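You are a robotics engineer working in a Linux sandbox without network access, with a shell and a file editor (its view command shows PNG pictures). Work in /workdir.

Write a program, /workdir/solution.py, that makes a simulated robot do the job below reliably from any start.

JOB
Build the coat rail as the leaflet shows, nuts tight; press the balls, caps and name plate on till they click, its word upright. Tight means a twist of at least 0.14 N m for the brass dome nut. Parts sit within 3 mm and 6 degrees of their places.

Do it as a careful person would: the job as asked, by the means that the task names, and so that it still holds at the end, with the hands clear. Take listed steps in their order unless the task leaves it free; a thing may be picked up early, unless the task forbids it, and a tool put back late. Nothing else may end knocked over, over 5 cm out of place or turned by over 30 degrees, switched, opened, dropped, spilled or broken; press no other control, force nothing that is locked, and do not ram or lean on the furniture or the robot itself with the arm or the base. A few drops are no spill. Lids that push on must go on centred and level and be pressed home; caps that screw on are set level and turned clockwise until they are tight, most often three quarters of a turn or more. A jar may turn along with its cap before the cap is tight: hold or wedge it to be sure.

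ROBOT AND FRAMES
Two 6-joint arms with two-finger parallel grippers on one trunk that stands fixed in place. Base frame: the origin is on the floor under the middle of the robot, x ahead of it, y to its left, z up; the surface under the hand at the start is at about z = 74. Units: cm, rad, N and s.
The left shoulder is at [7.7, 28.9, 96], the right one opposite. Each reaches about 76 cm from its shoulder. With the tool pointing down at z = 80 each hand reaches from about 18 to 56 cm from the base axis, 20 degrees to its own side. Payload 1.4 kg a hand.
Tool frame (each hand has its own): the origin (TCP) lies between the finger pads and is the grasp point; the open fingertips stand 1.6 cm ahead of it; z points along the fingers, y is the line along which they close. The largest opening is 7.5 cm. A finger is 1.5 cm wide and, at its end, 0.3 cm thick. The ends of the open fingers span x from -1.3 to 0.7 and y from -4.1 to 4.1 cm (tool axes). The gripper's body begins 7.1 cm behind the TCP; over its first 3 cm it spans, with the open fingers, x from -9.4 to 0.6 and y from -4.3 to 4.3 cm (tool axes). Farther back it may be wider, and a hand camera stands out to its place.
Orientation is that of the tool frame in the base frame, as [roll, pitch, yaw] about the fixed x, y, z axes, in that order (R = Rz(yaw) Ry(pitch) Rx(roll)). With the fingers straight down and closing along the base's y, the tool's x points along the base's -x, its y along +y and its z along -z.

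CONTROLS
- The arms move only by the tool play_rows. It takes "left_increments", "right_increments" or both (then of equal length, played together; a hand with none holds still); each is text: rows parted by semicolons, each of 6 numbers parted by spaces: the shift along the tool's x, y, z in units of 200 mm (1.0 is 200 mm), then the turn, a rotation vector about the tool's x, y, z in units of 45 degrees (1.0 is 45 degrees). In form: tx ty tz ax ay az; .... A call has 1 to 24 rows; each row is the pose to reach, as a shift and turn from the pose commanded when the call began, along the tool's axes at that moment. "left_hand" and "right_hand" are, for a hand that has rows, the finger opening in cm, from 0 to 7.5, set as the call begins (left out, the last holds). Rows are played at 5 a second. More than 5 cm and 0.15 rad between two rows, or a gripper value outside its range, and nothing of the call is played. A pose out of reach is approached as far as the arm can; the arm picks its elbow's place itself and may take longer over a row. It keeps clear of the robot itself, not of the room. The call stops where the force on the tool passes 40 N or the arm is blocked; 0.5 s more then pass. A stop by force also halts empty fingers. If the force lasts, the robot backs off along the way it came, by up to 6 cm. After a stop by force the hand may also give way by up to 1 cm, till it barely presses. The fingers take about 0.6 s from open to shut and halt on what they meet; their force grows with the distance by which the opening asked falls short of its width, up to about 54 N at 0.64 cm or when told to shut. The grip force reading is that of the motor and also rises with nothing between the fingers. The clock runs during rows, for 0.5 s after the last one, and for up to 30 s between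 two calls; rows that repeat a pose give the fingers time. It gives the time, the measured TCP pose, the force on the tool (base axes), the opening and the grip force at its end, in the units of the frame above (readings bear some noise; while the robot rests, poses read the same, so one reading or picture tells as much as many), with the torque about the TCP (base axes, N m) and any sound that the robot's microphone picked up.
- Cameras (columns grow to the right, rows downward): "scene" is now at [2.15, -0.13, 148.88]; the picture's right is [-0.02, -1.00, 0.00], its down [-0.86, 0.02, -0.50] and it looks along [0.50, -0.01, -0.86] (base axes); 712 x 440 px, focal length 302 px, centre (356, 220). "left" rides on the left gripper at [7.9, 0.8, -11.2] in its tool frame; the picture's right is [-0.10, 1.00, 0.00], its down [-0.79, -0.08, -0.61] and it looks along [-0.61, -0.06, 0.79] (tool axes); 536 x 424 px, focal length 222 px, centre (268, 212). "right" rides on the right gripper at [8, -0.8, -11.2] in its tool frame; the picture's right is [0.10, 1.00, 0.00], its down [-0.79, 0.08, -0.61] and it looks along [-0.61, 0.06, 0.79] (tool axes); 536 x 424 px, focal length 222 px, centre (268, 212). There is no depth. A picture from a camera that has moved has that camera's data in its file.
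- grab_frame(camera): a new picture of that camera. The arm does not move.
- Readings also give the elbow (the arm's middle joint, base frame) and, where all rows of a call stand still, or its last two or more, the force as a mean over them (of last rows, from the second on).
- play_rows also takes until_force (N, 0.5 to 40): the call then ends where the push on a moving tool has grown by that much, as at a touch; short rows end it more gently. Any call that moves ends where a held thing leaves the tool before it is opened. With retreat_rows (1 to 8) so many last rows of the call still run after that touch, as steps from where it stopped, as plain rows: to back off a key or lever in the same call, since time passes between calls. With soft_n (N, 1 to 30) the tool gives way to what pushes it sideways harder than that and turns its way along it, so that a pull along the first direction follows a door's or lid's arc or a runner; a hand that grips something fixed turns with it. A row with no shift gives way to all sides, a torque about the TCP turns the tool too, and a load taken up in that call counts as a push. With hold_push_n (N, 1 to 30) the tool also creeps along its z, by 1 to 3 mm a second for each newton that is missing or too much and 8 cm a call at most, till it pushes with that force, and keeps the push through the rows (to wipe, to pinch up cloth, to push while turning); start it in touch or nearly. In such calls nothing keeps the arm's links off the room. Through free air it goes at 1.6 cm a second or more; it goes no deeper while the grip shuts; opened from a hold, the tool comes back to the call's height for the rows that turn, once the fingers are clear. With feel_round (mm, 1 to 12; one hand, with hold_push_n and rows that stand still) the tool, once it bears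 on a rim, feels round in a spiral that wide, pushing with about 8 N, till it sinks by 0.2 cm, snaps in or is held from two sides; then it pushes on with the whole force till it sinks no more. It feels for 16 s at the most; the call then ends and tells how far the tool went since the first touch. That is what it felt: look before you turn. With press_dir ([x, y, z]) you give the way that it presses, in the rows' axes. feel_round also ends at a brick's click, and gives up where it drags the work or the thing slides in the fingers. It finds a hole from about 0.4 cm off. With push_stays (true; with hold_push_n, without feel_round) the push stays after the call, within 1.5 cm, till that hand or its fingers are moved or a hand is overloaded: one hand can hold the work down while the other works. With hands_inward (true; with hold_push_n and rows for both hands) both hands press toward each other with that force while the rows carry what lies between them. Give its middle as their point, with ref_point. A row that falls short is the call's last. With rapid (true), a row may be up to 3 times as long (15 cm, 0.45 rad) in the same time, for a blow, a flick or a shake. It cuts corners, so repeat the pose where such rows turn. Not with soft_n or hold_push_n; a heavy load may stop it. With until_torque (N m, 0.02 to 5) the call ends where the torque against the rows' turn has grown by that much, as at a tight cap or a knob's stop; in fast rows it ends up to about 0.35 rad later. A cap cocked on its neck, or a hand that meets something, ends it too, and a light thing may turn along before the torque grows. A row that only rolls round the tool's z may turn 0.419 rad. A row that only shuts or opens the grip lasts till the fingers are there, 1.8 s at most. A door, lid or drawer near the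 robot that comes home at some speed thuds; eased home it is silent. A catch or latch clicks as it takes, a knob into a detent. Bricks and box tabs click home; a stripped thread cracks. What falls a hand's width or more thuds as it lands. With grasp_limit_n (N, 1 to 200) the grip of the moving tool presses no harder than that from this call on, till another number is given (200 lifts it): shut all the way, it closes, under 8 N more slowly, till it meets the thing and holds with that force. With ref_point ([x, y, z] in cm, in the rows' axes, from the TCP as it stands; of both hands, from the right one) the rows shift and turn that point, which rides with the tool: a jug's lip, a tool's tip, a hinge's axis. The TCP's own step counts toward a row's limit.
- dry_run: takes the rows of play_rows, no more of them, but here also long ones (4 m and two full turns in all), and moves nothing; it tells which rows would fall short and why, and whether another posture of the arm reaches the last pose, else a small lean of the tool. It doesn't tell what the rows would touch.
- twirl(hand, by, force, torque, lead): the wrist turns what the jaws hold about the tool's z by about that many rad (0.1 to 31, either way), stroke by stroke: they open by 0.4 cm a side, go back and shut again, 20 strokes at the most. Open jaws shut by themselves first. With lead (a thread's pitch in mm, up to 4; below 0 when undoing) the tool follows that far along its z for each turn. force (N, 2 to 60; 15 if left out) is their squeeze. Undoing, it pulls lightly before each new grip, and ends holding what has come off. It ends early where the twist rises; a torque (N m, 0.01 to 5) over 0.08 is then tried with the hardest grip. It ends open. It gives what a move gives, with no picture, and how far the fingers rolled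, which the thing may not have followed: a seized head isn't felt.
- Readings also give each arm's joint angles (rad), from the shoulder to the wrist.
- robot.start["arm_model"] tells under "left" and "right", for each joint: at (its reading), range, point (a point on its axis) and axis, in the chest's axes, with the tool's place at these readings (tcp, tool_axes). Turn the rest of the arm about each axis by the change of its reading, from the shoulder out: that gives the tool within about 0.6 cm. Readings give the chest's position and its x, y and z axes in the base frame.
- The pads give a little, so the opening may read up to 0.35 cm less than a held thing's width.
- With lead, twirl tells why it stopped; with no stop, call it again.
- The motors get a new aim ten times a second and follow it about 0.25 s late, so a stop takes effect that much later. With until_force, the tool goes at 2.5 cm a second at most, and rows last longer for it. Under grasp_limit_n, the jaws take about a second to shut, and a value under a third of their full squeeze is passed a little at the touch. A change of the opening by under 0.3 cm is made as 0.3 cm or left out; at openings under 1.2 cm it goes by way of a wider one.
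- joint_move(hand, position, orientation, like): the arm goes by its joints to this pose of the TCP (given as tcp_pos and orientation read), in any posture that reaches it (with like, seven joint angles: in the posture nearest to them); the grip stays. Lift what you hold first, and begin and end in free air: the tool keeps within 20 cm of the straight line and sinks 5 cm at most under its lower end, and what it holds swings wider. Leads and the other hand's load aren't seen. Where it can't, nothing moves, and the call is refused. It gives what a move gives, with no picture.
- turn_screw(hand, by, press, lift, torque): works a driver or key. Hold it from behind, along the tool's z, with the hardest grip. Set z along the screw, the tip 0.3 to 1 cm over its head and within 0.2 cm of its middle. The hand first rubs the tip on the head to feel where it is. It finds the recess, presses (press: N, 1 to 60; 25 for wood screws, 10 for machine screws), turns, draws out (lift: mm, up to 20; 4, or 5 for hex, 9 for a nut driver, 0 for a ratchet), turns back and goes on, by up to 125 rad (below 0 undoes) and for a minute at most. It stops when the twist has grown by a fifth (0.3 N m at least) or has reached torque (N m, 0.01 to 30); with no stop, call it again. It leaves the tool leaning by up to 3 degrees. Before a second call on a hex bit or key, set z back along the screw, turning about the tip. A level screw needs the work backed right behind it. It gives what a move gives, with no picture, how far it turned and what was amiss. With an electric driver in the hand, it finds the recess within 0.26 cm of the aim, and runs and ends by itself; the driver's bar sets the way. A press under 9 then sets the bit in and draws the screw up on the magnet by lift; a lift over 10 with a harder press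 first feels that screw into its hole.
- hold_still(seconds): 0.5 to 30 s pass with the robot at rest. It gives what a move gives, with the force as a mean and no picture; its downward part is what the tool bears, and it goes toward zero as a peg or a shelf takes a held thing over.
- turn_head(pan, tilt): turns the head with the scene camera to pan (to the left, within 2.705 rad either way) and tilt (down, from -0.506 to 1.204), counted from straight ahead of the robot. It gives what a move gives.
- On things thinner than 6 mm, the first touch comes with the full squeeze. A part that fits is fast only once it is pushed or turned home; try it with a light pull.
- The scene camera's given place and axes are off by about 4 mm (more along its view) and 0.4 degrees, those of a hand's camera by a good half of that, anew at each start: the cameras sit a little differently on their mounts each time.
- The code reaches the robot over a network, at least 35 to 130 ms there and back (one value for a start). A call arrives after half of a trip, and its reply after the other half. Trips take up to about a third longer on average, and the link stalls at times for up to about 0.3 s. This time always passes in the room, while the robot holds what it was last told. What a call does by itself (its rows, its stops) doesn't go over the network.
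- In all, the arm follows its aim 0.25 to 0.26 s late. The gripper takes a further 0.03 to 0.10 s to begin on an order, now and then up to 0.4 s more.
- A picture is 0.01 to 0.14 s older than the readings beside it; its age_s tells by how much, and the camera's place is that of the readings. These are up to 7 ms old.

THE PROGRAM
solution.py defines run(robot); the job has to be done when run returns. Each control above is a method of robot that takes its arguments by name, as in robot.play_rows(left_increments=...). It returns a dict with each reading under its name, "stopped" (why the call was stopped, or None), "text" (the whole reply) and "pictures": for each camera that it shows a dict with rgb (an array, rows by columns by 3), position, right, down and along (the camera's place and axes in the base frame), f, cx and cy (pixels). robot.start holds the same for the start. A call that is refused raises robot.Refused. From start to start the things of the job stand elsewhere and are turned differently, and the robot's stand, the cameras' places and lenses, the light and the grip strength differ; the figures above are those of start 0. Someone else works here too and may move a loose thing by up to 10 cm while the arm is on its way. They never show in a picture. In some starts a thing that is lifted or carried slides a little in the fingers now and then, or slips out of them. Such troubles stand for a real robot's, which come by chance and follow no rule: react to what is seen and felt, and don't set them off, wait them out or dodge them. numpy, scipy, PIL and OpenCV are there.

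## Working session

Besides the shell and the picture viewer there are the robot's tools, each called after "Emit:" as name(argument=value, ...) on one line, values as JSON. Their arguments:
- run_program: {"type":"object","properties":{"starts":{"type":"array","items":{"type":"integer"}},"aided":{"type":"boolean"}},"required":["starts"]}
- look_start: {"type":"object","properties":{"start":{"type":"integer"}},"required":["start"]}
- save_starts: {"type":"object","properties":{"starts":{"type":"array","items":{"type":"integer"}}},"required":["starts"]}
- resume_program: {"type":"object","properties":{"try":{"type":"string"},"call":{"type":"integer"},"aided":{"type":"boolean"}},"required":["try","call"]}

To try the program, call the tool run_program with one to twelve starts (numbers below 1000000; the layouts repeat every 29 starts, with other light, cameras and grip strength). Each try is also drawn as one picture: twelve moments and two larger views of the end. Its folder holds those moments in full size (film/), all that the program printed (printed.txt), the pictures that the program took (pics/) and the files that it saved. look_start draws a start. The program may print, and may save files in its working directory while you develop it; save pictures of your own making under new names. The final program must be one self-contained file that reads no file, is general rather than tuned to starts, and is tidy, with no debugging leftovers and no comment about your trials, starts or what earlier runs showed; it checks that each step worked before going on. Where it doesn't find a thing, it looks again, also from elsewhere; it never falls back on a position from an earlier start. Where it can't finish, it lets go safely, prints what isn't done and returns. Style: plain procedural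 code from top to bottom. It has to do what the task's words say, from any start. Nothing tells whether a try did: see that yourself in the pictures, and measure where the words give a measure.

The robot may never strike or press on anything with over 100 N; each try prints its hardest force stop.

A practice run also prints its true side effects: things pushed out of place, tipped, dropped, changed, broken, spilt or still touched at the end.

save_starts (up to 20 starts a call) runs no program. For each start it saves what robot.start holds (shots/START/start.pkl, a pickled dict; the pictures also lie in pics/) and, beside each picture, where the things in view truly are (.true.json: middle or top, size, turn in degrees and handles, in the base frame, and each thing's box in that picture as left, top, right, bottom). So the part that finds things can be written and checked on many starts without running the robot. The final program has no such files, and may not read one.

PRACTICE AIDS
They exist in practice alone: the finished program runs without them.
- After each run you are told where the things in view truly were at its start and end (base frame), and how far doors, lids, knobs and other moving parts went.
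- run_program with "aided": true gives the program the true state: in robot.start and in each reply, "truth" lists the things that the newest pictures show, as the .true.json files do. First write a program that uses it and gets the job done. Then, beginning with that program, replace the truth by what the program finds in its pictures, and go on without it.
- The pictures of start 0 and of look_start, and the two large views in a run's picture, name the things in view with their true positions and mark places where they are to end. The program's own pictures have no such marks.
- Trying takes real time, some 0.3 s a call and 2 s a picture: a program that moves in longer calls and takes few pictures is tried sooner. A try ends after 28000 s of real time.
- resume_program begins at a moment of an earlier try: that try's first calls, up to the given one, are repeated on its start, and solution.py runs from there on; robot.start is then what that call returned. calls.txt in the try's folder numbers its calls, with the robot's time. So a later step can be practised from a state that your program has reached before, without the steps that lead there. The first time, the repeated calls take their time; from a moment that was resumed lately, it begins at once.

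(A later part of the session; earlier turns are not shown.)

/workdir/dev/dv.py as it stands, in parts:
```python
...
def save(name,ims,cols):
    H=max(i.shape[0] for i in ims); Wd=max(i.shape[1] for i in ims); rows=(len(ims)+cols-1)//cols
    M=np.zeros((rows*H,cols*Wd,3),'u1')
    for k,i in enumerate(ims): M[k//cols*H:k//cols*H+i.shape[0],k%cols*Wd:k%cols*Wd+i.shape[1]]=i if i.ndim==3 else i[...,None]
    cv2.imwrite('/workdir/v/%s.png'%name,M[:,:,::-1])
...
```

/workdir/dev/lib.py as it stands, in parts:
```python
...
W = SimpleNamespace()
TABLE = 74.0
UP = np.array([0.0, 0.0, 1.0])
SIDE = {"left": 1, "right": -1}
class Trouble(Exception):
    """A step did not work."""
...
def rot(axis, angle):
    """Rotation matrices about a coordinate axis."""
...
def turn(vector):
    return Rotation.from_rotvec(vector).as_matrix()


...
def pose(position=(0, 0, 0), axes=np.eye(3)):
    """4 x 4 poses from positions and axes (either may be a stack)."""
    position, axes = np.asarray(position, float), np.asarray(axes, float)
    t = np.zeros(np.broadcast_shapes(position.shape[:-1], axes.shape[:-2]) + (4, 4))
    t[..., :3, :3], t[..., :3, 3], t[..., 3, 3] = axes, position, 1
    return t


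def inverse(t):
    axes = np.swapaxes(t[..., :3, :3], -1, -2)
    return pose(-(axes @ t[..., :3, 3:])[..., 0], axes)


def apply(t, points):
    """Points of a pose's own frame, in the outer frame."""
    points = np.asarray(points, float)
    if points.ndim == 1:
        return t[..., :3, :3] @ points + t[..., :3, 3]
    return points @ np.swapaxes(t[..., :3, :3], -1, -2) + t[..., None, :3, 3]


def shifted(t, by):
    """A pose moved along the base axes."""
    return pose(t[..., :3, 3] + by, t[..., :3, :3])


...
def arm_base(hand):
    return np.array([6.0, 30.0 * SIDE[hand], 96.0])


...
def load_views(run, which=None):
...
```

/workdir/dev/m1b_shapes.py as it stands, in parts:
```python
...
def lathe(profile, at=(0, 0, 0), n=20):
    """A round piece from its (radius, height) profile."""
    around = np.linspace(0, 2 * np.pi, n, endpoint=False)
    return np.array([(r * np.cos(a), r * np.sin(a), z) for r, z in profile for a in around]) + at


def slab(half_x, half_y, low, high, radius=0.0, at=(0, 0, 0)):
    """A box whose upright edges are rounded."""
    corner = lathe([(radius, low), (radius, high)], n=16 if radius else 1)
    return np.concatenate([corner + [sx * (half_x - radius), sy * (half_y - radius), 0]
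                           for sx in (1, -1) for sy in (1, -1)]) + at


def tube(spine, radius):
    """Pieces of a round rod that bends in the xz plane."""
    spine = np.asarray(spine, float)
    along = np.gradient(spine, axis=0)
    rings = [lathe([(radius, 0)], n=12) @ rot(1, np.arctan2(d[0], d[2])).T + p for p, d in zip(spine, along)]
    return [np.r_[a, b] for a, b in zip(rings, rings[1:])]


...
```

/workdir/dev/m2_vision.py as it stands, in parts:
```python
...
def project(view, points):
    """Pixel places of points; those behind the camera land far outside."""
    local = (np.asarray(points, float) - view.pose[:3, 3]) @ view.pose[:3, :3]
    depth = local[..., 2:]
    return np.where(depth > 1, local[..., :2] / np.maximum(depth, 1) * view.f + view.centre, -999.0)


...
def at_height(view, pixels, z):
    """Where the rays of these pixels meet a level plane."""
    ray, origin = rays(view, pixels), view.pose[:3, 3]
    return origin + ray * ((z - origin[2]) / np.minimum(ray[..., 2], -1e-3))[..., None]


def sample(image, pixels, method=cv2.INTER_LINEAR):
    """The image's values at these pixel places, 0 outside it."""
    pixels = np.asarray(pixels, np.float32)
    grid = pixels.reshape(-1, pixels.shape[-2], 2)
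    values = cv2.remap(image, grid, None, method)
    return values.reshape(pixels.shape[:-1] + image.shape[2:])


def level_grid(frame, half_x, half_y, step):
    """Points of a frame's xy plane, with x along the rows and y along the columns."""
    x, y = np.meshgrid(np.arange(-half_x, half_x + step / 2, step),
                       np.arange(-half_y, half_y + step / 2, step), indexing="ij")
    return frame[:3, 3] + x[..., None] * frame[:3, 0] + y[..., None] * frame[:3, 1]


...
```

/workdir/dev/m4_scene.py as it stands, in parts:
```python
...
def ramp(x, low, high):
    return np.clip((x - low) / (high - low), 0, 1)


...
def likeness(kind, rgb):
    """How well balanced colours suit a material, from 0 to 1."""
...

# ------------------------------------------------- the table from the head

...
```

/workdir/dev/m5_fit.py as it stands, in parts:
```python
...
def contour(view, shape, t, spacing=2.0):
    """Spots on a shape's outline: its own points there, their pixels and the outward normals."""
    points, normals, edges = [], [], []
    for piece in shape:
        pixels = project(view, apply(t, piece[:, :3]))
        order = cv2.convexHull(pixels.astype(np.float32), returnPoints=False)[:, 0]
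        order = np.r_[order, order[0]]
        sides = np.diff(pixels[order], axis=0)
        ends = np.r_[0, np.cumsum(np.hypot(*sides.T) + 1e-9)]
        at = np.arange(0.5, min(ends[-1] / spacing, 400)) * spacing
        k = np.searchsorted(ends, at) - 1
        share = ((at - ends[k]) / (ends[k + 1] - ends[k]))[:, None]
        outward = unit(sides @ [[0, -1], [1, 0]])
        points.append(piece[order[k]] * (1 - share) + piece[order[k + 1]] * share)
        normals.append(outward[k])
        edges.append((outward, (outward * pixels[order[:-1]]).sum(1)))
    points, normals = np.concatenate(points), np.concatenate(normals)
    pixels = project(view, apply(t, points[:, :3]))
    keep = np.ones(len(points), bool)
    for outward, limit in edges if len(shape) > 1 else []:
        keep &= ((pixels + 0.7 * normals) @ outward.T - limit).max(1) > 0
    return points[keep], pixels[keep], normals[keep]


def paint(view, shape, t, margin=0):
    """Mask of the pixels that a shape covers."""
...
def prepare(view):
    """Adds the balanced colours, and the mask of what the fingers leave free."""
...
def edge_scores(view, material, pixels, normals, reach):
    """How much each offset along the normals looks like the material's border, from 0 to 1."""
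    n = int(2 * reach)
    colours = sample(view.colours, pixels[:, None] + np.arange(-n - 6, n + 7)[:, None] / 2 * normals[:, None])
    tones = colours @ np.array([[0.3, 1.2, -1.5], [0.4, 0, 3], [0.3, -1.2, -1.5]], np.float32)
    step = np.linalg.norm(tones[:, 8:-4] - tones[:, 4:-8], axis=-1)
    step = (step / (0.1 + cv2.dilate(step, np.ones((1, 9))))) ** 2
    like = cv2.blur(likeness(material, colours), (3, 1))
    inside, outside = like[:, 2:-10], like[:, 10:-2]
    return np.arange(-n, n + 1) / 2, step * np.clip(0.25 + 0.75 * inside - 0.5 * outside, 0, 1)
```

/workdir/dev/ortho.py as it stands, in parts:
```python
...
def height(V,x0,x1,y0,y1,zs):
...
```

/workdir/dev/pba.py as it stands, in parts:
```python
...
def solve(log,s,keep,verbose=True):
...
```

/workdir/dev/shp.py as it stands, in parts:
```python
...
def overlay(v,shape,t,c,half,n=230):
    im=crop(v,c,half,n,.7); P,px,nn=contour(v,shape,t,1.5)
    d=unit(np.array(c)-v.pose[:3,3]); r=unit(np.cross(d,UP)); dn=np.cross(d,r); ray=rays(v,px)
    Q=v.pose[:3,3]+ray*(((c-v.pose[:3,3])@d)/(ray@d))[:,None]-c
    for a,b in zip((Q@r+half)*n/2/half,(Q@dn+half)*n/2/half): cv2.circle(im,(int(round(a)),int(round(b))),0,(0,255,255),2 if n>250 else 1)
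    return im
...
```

View /workdir/v/o.png

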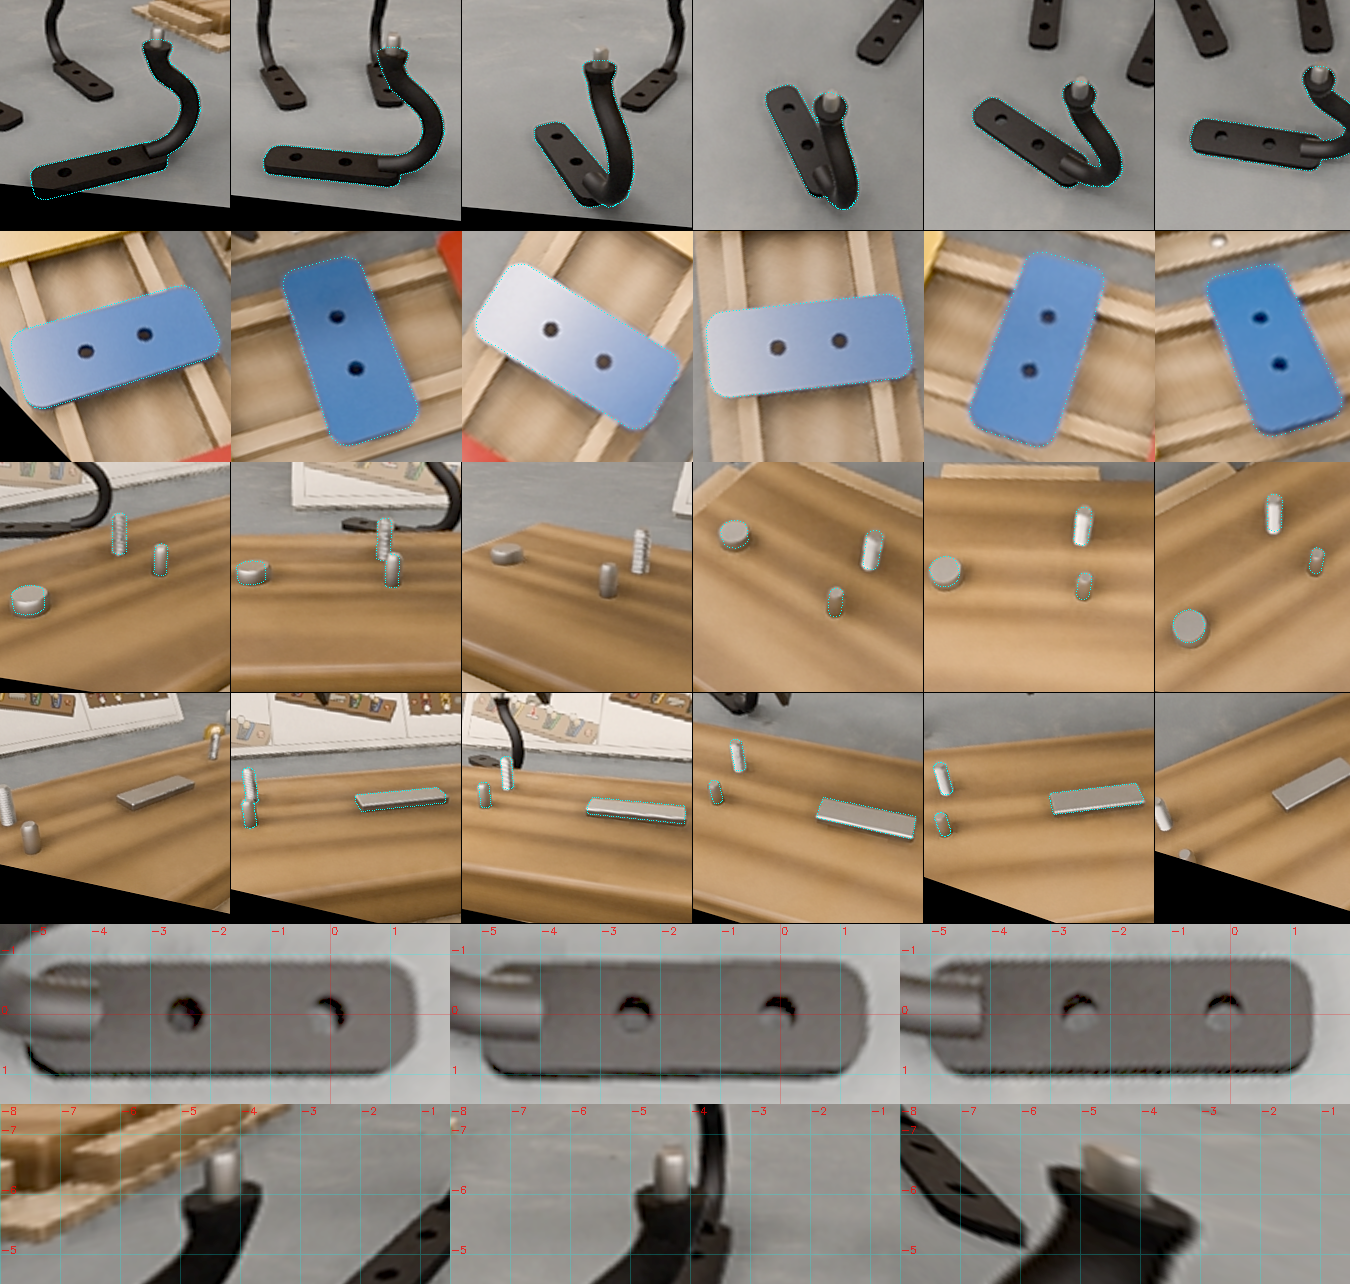

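```bash
cd /workdir/dev; export OMP_NUM_THREADS=1 OPENBLAS_NUM_THREADS=1
cat >> m1b_shapes.py <<'E'


# Every part's frame has its origin on the underside, and in the finished rail
# the rail's axes: x away from the robot, y along the rail, z up.
HOOK_TIP = np.array([-4.28, 0, 6.0])
HOOK_SPINE = [(-4.05, 0, 0.58), (-4.85, 0, 0.58), (-5.46, 0, 0.85), (-6.04, 0, 1.6), (-6.23, 0, 2.5),
              (-6.0, 0, 3.4), (-5.38, 0, 4.1), (-4.58, 0, 4.8), (-4.28, 0, 5.45)]
HOOK_PIN = lathe([(0.25, 0), (0.25, 0.75)], HOOK_TIP)
SHAPES = {
    "plate": [slab(3.88, 1.68, 0, 0.4, 0.65)],
    "hook": [slab(3.24, 0.9, 0, 0.43, 0.55, (-1.75, 0, 0)), *tube(HOOK_SPINE, 0.46),
             lathe([(0.46, -0.6), (0.6, -0.15), (0.6, 0)], HOOK_TIP)],
    "nut": [lathe([(1.06, 0), (1.06, 1.07), (0.84, 1.4), (0.27, 1.7)])],
    "ball": [lathe([(0.62, 0), (1.1, 0.43), (1.1, 1.35), (0.9, 1.72), (0.45, 2.0)])],
    "cap": [lathe([(1.03, 0), (1.03, 0.88), (0.78, 1.15)])],
    "name": [slab(1.3, 2.77, 0, 1.0)]}
ROUND = ("nut", "ball", "cap")
MIDDLE = {kind: (np.concatenate(shape).min(0) + np.concatenate(shape).max(0)) / 2 for kind, shape in SHAPES.items()}
# The ways in which a part lies still, the upright one first.
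RESTS = {"plate": [np.eye(3)],
         "hook": [np.eye(3), rot(0, 1.65), rot(0, -1.65)],
         "name": [np.eye(3), rot(1, np.pi), rot(1, np.pi / 2), rot(1, -np.pi / 2)],
         **{kind: [np.eye(3), rot(1, np.pi / 2), rot(1, -np.pi / 2), rot(1, np.pi)] for kind in ROUND}}

# The rail's frame lies in the middle of its top.
RAIL_TOP, STATIONS, STUD_X, PIN_X, SCREWS = 76.4, (14.5, 6.5, -6.5, -14.5), 1.7, -0.7, (19.25, -19.25)
STUD = lathe([(0.26, 0), (0.26, 1.45), (0.18, 1.55)])
PIN = lathe([(0.23, 0), (0.23, 0.95), (0.15, 1.05)])
SCREW = lathe([(0.5, 0), (0.5, 0.46)])
CLIP = slab(0.45, 1.96, 0, 0.38)
# Half sizes of the rail's jig, the plates' rack and the caps' peg board.
JIG, RACK, BOARD = (6.7, 23.0), (4.0, 14.7), (10.65, 8.05)
# The leaflet leans back from its lower edge.
SHEET = np.array([[0, 21, 0], [0, -21, 0], [14.85, -21, 25.7], [14.85, 21, 25.7]])
E
python3 - <<'E'
s=open('m5_fit.py').read()
s=s.replace('''        order = cv2.convexHull(pixels.astype''','''        if pixels.min() < -300 or pixels.max() > 1000:
            continue
        order = cv2.convexHull(pixels.astype''')
s=s.replace("np.arange(0.5, min(ends[-1] / spacing, 400)) * spacing","np.arange(0.5, ends[-1] / spacing) * spacing")
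s=s.replace('''    points, normals, edges = [], [], []''','''    points, normals, edges = [shape[0][:0]], [np.zeros((0, 2))], []''')
s=s.replace('''    keep = np.ones(len(points), bool)
    for outward, limit in edges if len(shape) > 1 else []:''','''    keep = sample(view.free, pixels, cv2.INTER_NEAREST) > 0
    for outward, limit in edges if len(edges) > 1 else []:''')
s+='''

def fit(views, models, t, spread, reaches=(6, 3, 2.5), axes=np.eye(3), slack=0.002):
    """Moves a pose till its models' outlines lie on the pictures' edges.

    models lists (material, shape); spread is how far the pose may be off along
    and about the axes.  The first joint's backlash lets each picture be off by
    the angle slack.  Returns the pose and how well it fits in each picture."""
    middle = apply(t, np.concatenate([piece for _, shape in models for piece in shape]).mean(0))
    stiffness = np.r_[spread, np.full(len(views), slack + 1e-6)] ** -2.0
    x = np.zeros(len(stiffness))

    def moved(swivel=0.0, pivot=np.zeros(3)):
        own = pose(middle + axes @ x[:3], turn(axes @ x[3:6])) @ shifted(t, -middle)
        return pose(pivot, rot(2, -swivel)) @ shifted(own, -pivot)

    for reach in reaches:
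        slopes, scores, owners = [], [], []
        for i, view in enumerate(views):
            pivot = arm_base(view.camera) if view.camera in SIDE else np.zeros(3)
            now = moved(x[6 + i], pivot)
            for material, shape in models:
                points, pixels, normals = contour(view, shape, now)
                if len(points):
                    points = apply(now, points)
                    depth = (points - view.pose[:3, 3]) @ view.pose[:3, 2]
                    slope = np.c_[normals * view.f, -((pixels - view.centre) * normals).sum(1)]
                    slope = slope @ view.pose[:3, :3].T / depth[:, None]
                    swivel = np.outer(np.cross(slope, points - pivot)[:, 2], np.eye(len(views))[i])
                    slopes.append(np.c_[slope @ axes, np.cross(points - middle, slope) @ axes, swivel])
                    offsets, score = edge_scores(view, material, pixels, normals, reach)
                    scores.append(score)
                    owners += [i] * len(score)
        if not slopes:
            return t, np.zeros(len(views))
        slopes, scores, change = np.concatenate(slopes), np.concatenate(scores), 0 * x
        for blur in np.geomspace(reach / 2, max(reach / 6, 0.7), 10):
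            weights = scores * np.exp(-0.5 * ((offsets - (slopes @ change)[:, None]) / blur) ** 2) / blur
            change = np.linalg.solve(slopes.T * weights.sum(1) @ slopes + np.diag(stiffness),
                                     slopes.T @ (weights @ offsets) - stiffness * x)
        x = x + change
    found = sample(scores, np.c_[2 * (slopes @ change - offsets[0]), np.arange(len(scores))])
    return moved(), np.bincount(owners, found, len(views)) / (np.bincount(owners, minlength=len(views)) + 5)
'''
open('m5_fit.py','w').write(s)
s=open('m2_vision.py').read()
s=s.replace('''    grid = pixels.reshape(-1, pixels.shape[-2], 2)
    values = cv2.remap(image, grid, None, method)
''','''    if not pixels.size:
        return np.zeros(pixels.shape[:-1] + image.shape[2:], image.dtype)
    values = cv2.remap(image, pixels.reshape(-1, pixels.shape[-2], 2), None, method)
''')
open('m2_vision.py','w').write(s)
s=open('m5_fit.py').read()
s=s.replace("    return np.arange(-n, n + 1) / 2, step * np.clip(0.25 + 0.75 * inside - 0.5 * outside, 0, 1)","    return np.arange(-n, n + 1) / 2, step * np.clip(0.25 + 0.75 * inside - 0.5 * outside, 0, 1).astype(np.float32)")
open('m5_fit.py','w').write(s)
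s=open('m4_scene.py').read()
s=s[:s.index('# ------------------------------------------------- the table from')].rstrip()+'\n'
open('m4_colour.py','w').write(s)
E
rm m4_scene.py; cat > m6_scene.py <<'E'


# ---------------------------------------------------- the table's fixtures

def box_kernel(half, yaw, step, rim=1.0):
    """Weights that give the mean over a turned rectangle, less that over a rim round it."""
    n = int((np.hypot(*half) + 1.5 * rim) / step)
    out = (np.abs(np.moveaxis(np.mgrid[-n:n + 1, -n:n + 1], 0, -1) * step @ rot(2, yaw)[:2, :2]) - half).max(-1)
    inside = ramp(out, step / 2, -step / 2)
    around = ramp(out, rim + step / 2, rim - step / 2) - inside
    return (inside / inside.sum() - 0.6 * around / around.sum()).astype(np.float32)


def find_rectangle(image, grid, half, yaws):
    """The pose of the rectangle that an image on a level grid shows best."""
    best = (0.4, None)
    for yaw in np.radians(yaws):
        scores = cv2.filter2D(image.astype(np.float32), -1, box_kernel(half, yaw, grid[1, 0, 0] - grid[0, 0, 0]))
        if scores.max() > best[0]:
            best = scores.max(), pose(grid.reshape(-1, 3)[scores.argmax()], rot(2, yaw))
    if best[1] is None:
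        raise Trouble("the rail, the rack or the peg board is not to be seen")
    return best[1]


def within(points, frame, half):
    """Whether points lie over a rectangle."""
    return (np.abs(apply(inverse(frame), points)[..., :2]) < half).all(-1)


def on_table(points, margin=0.0):
    return within(points, W.edge @ pose([42, 0, 0]), (42 - margin, 100))


def find_table_edge(view):
    """The frame of the table's front edge: x points into the table."""
    best = (-1, None)
    table = likeness("table", view.colours)
    for yaw in np.radians(np.arange(-12, 12.1, 0.5)):
        grid = level_grid(pose([26, 10, TABLE], rot(2, yaw)), 14, 55, 0.4)
        share = sample(table, project(view, grid)).mean(1)
        rise = share[5:] - share[:-5]
        if rise.max() > best[0]:
            best = rise.max(), pose(grid[rise.argmax() + 2].mean(0), rot(2, yaw))
    return best[1]


def find_leaflet(view):
    """The frame of the leaflet's lower edge."""
    paper = cv2.blur(likeness("name", view.colours) * np.minimum(view.colours[..., 1], 2), (3, 3))
    places = level_grid(shifted(W.rail @ pose([24, 0, 0]), (TABLE - RAIL_TOP) * UP), 14, 20, 1.0).reshape(-1, 3)
    share = np.linspace(0.03, 0.97, 25)[:, None, None]
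    border = (SHEET * share + np.roll(SHEET, 1, 0) * (1 - share)).reshape(-1, 3) - SHEET.mean(0)
    best = (-1, None)
    for axes in rot(2, np.radians(np.arange(-35, 36, 2))):
        inner, outer = (sample(paper, project(view, places[:, None] + (border * k + SHEET.mean(0)) @ axes.T))
                        for k in (0.955, 1.045))
        scores = (inner - outer).mean(1)
        if scores.max() > best[0]:
            best = scores.max(), pose(places[scores.argmax()], axes)
    return fit([view], [("name", [SHEET])], best[1], [1, 1, 0.1, 0.003, 0.02, 0.05], slack=0)[0]


def read_leaflet(view):
    """The plates' colours in the order in which step 2 sets them on the rail, from the left."""
    across, up = np.meshgrid(np.linspace(0.35, 0.65, 90), np.linspace(0.67, 0.79, 30))
    points = SHEET[0] + across[..., None] * (SHEET[1] - SHEET[0]) + up[..., None] * (SHEET[3] - SHEET[0])
    colours = sample(view.colours, project(view, apply(W.leaflet, points)))
    place = {}
    for colour in PLATES:
        like = cv2.GaussianBlur(likeness(colour, colours) * np.ptp(colours, axis=2), (0, 0), 2)
        if like.max() < 0.1:
            raise Trouble("the leaflet cannot be read")
        place[colour] = like.max(0).argmax()
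    return sorted(place, key=place.get)


def find_fixtures(view):
    W.edge = find_table_edge(view)
    grid = level_grid(pose([50, 15, 75.2]), 38, 70, 0.4)
    colours = sample(view.colours, project(view, grid))
    wood = likeness("wood", colours) * on_table(grid, 1)
    W.rail = find_rectangle(wood, grid, JIG, np.arange(-20, 21, 1.5))
    wood *= ~within(grid, W.rail, np.add(JIG, 0.6))
    W.board = find_rectangle(wood, grid, BOARD, np.arange(-90, 90, 3))
    plates = np.max([likeness(colour, colours) for colour in PLATES], 0)
    wood = np.maximum(wood, plates) * ~within(grid, W.board, np.add(BOARD, 0.6)) * (grid[..., 0] < W.rail[0, 3])
    W.rack = find_rectangle(wood * on_table(grid, 1), grid, RACK, np.arange(-30, 31, 1.5))
    for name, half, top, low in (("rail", JIG, RAIL_TOP, 74.6), ("board", BOARD, 74.9, 74.9), ("rack", RACK, 74.6, 74.6)):
        t = shifted(getattr(W, name), (top - 75.2) * UP)
        model = [("wood", [slab(*half, TABLE - top, low - top)])]
        setattr(W, name, fit([view], model, t, [0.5, 0.5, 1e-3, 1e-4, 1e-4, 0.03], (3, 2), slack=0)[0])
    W.leaflet = find_leaflet(view)


def bare_height(view, points):
    """The height of the table, rail or peg board about these points, if the head sees nothing else there."""
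    heights = np.full(len(points), np.nan)
    for material, top, where in (("table", TABLE, on_table(points, 1)), ("wood", 74.9, within(points, W.board, (10, 7.5))),
                                 ("wood", RAIL_TOP, within(points, W.rail, (4.2, 20.3)))):
        bare = cv2.erode((likeness(material, cv2.blur(view.colours, (3, 3))) > 0.5).astype(np.uint8), np.ones((7, 7)))
        heights[where & (sample(bare, project(view, points), cv2.INTER_NEAREST) > 0)] = top
    return heights


# ------------------------------------------------------------- loose parts

def material(part):
    return part.colour or part.kind


def floor_under(kind, point):
    """The height of what a part at this place most likely rests on."""
    for frame, half, top in ((W.rail, (5, 21), RAIL_TOP), (W.rail, JIG, 74.6),
                             (W.board, BOARD, 75.7 if kind == "cap" else 74.9),
                             (W.rack, RACK, 75.5 if kind == "plate" else 74.6)):
        if within(point, frame, half):
            return top
    return TABLE


def resting(kind, axes, place):
    """The pose of a part that is turned so, with its middle over a place and its lowest point at that height."""
    lowest = (np.concatenate(SHAPES[kind]) @ axes[..., 2, :, None]).min((-2, -1))
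    return pose(place - axes @ MIDDLE[kind] * [1, 1, 0] - lowest[..., None] * UP, axes)


def match(view, like, kind, t, span):
    """The pose, shifted across the view by up to span, whose outline best parts a material from the rest."""
    middle = apply(t, MIDDLE[kind])
    scale = view.f / max((middle - view.pose[:3, 3]) @ view.pose[:3, 2], 1)
    _, pixels, normals = contour(view, SHAPES[kind], t, max(0.35 * scale, 1.5))
    if len(pixels) < 8:
        return 0, t
    step = max(0.12 if span < 1.5 else 0.25, 0.6 / scale)
    places = level_grid(pose(middle), span, span, step).reshape(-1, 3)
    pixels = pixels + (project(view, places) - project(view, middle))[:, None]
    depth = max(0.25 * scale, 1.1) * normals
    scores = (sample(like, pixels - depth) - 0.8 * sample(like, pixels + depth)).mean(1)
    return scores.max(), shifted(t, places[scores.argmax()] - middle)


def search(view, like, kind, pixel, span):
    """The score and pose of the resting part that best suits a picture near a pixel."""
    best = (0, None)
    floor = floor_under(kind, at_height(view, pixel, TABLE + 1.5))
    yaws = np.radians([0] if kind in ROUND else np.arange(0, 360 if kind == "hook" else 180, 12))
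    for rest in RESTS[kind][:3 if kind == "hook" else 1]:
        if best[0] < 0.7:
            rise = apply(resting(kind, rest, np.zeros(3)), MIDDLE[kind])[2]
            place = at_height(view, pixel, floor + rise) - rise * UP
            for yaw in yaws:
                score, t = match(view, like, kind, resting(kind, rot(2, yaw) @ rest, place), span)
                best = (score, t) if score > best[0] else best
    return best


def likeness_map(view, name):
    """Where a picture shows a material, leaving out the leaflet and what is off the table or already fitted."""
    like = likeness(name, view.colours)
    if name in ("ball", "name"):
        shade = cv2.blur(cv2.erode(view.colours[..., 1], np.ones((3, 3))), (31, 31))
        like *= ramp(view.colours[..., 1] / (shade + 1e-3), 1.05, 1.25)
    if name == "name":
        size = int(0.9 * view.f / (view.pose[2, 3] - TABLE)) | 1
        like = cv2.morphologyEx(like, cv2.MORPH_CLOSE, cv2.getStructuringElement(cv2.MORPH_ELLIPSE, (size, size)))
    ground = at_height(view, np.dstack(np.indices(like.shape)[::-1]), TABLE)
    like *= view.free * on_table(ground, 0.7) * (1 - paint(view, [SHEET], W.leaflet, 2))
    for part in W.fitted:
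        if material(part) == name or (name, material(part)) in (("nut", "yellow"), ("cap", "red"), ("ball", "name")):
            like *= 1 - paint(view, SHAPES[part.kind], part.pose, 2)
    return like.astype(np.float32)


def find_all(view, kind, colour, taken):
    """The parts of a kind that a picture shows, the surest first; taken masks what other parts explain."""
    like = likeness_map(view, colour or kind) * (1 - taken)
    scale = view.f / (view.pose[2, 3] - TABLE) * 0.8
    seeds, parts = cv2.GaussianBlur(like, (0, 0), scale * (0.5 if kind in ROUND else 1.1)), []
    for _ in range(14):
        pixel = np.array(np.unravel_index(seeds.argmax(), seeds.shape)[::-1])
        if seeds.max() < (0.2 if kind == "hook" else 0.35):
            break
        score, t = search(view, like, kind, pixel, 1.0 if kind in ROUND else 3.0)
        cv2.circle(seeds, pixel, int(scale * (1.3 if kind in ROUND else 2.5)), 0, -1)
        if score > 0.35:
            parts.append(SimpleNamespace(kind=kind, colour=colour, pose=t, score=score))
            free = 1 - paint(view, SHAPES[kind], t)
            like, seeds = like * free, seeds * cv2.erode(free, np.ones((3, 3)))
    return sorted(parts, key=lambda part: -part.score)


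COUNTS = {"plate": 1, "name": 1, "hook": 4, "ball": 4, "nut": 4, "cap": 2}


def find_parts(view):
    """The loose parts that a picture shows."""
    parts, taken = [], np.zeros(view.free.shape, np.uint8)
    for kind, count in COUNTS.items():
        for colour in PLATES if kind == "plate" else [None]:
            missing = count - sum(material(part) == (colour or kind) for part in W.fitted)
            found = find_all(view, kind, colour, taken)[:missing] if missing else []
            parts += found
            for part in found:
                if material(part) in ("yellow", "name"):
                    taken |= paint(view, SHAPES[kind], part.pose, 1)
    return parts
E
sed -i 's/^PLATE_HUES = .*/PLATES = ("red", "yellow", "green", "blue")/' m4_colour.py
./build.sh e5.py; cat >> dv.py <<'E'
COL=dict(plate=(255,255,255),hook=(255,0,255),nut=(255,0,0),ball=(0,0,255),cap=(0,255,0),name=(255,128,0))
def draw(v,parts,sc=3,box=None,fix=True):
    im=cv2.resize(v.rgb,None,fx=sc,fy=sc,interpolation=cv2.INTER_CUBIC); allp=[]
    L=[(SHAPES[p.kind],p.pose,COL[p.kind],'%.2f'%getattr(p,'score',0)) for p in parts]
    if fix: L+=[([slab(*JIG,-2.4,-1.8)],W.rail,(0,255,255),''),([slab(*RACK,-.6,0)],W.rack,(0,255,255),''),([slab(*BOARD,-.9,0)],W.board,(0,255,255),''),([SHEET],W.leaflet,(0,255,255),'')]
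    for sh,t,c,txt in L:
        px=contour(v,sh,t,1)[1]
        for p in px: cv2.circle(im,tuple(np.round((p+.5)*sc-.5).astype(int)),0,c,1)
        if len(px):
            cv2.putText(im,txt,tuple((px.max(0)*sc).astype(int)),0,.35,c,1); allp.append(px)
    allp=np.concatenate(allp); lo=np.maximum(allp.min(0)-12,0)*sc; hi=(allp.max(0)+12)*sc
    return im[int(lo[1]):int(hi[1]),int(lo[0]):int(hi[0])]
E
cat > t2.py <<'E'
from dv import *
ims=[]
for s in (0,2,9,10):
    v=load_views('008_start%d'%s,[0])[0]; v.pose=v.given; prepare(v); W.fitted=[]
    t0=time.time(); find_fixtures(v); t1=time.time(); P=find_parts(v)
    print(s,read_leaflet(v),t1-t0,time.time()-t1,len(P))
    ims.append(draw(v,P,2))
save('o',ims,2)
E
python3 t2.py
```

```text
0 ['red', 'yellow', 'green', 'blue'] 0.8492882251739502 2.7797300815582275 19
2 ['red', 'yellow', 'green', 'blue'] 0.8940725326538086 3.162809133529663 18
9 ['red', 'yellow', 'green', 'blue'] 0.9288105964660645 2.8283703327178955 19
10 ['red', 'yellow', 'green', 'blue'] 0.8724112510681152 2.5699710845947266 19
```

View /workdir/v/o.png

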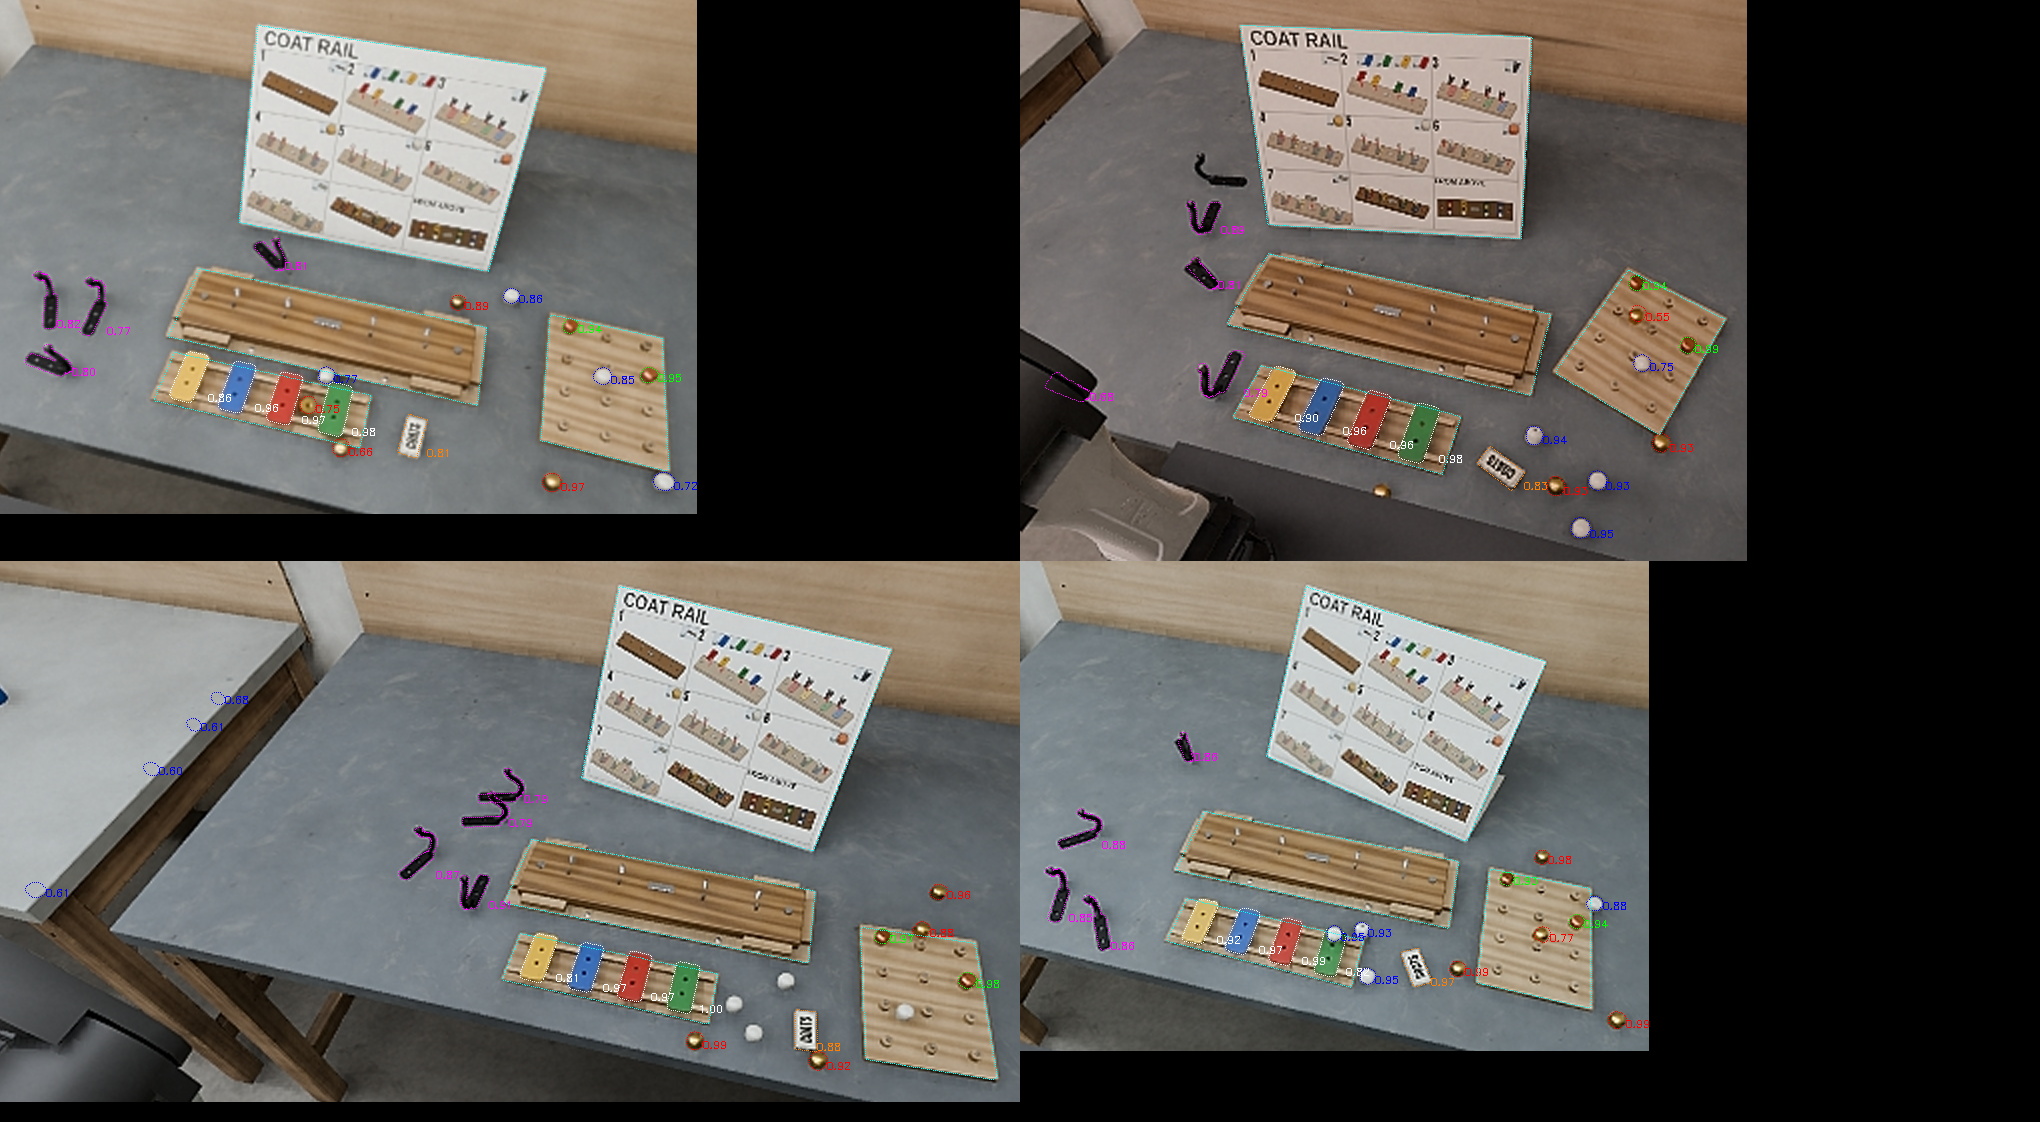

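```bash
cd /workdir; ls; ls dev; wc -l dev/*.py
```

```text
dev
mont.py
pics
runs
shots
solution.py
start0
tile.py
truths.py
v
big0.pkl
build.sh
crops.py
d_head.py
dv.py
e1.py
e2.py
e3.py
e4.py
e5.py
e6.py
fit.py
k0.py
lib.py
m1_base.py
m1b_shapes.py
m2_vision.py
m3_calib.py
m4_colour.py
m5_fit.py
m6_scene.py
ortho.py
pba.py
sfm.py
shp.py
t1.py
t2.py
    22 dev/crops.py
    87 dev/d_head.py
    48 dev/dv.py
    39 dev/e1.py
    57 dev/e2.py
    49 dev/e3.py
    35 dev/e4.py
    32 dev/e5.py
    32 dev/e6.py
    30 dev/fit.py
    37 dev/k0.py
   986 dev/lib.py
   275 dev/m1_base.py
    70 dev/m1b_shapes.py
    63 dev/m2_vision.py
   142 dev/m3_calib.py
    40 dev/m4_colour.py
   102 dev/m5_fit.py
   207 dev/m6_scene.py
    37 dev/ortho.py
    69 dev/pba.py
    79 dev/sfm.py
    45 dev/shp.py
    16 dev/t1.py
     8 dev/t2.py
  2607 total
```

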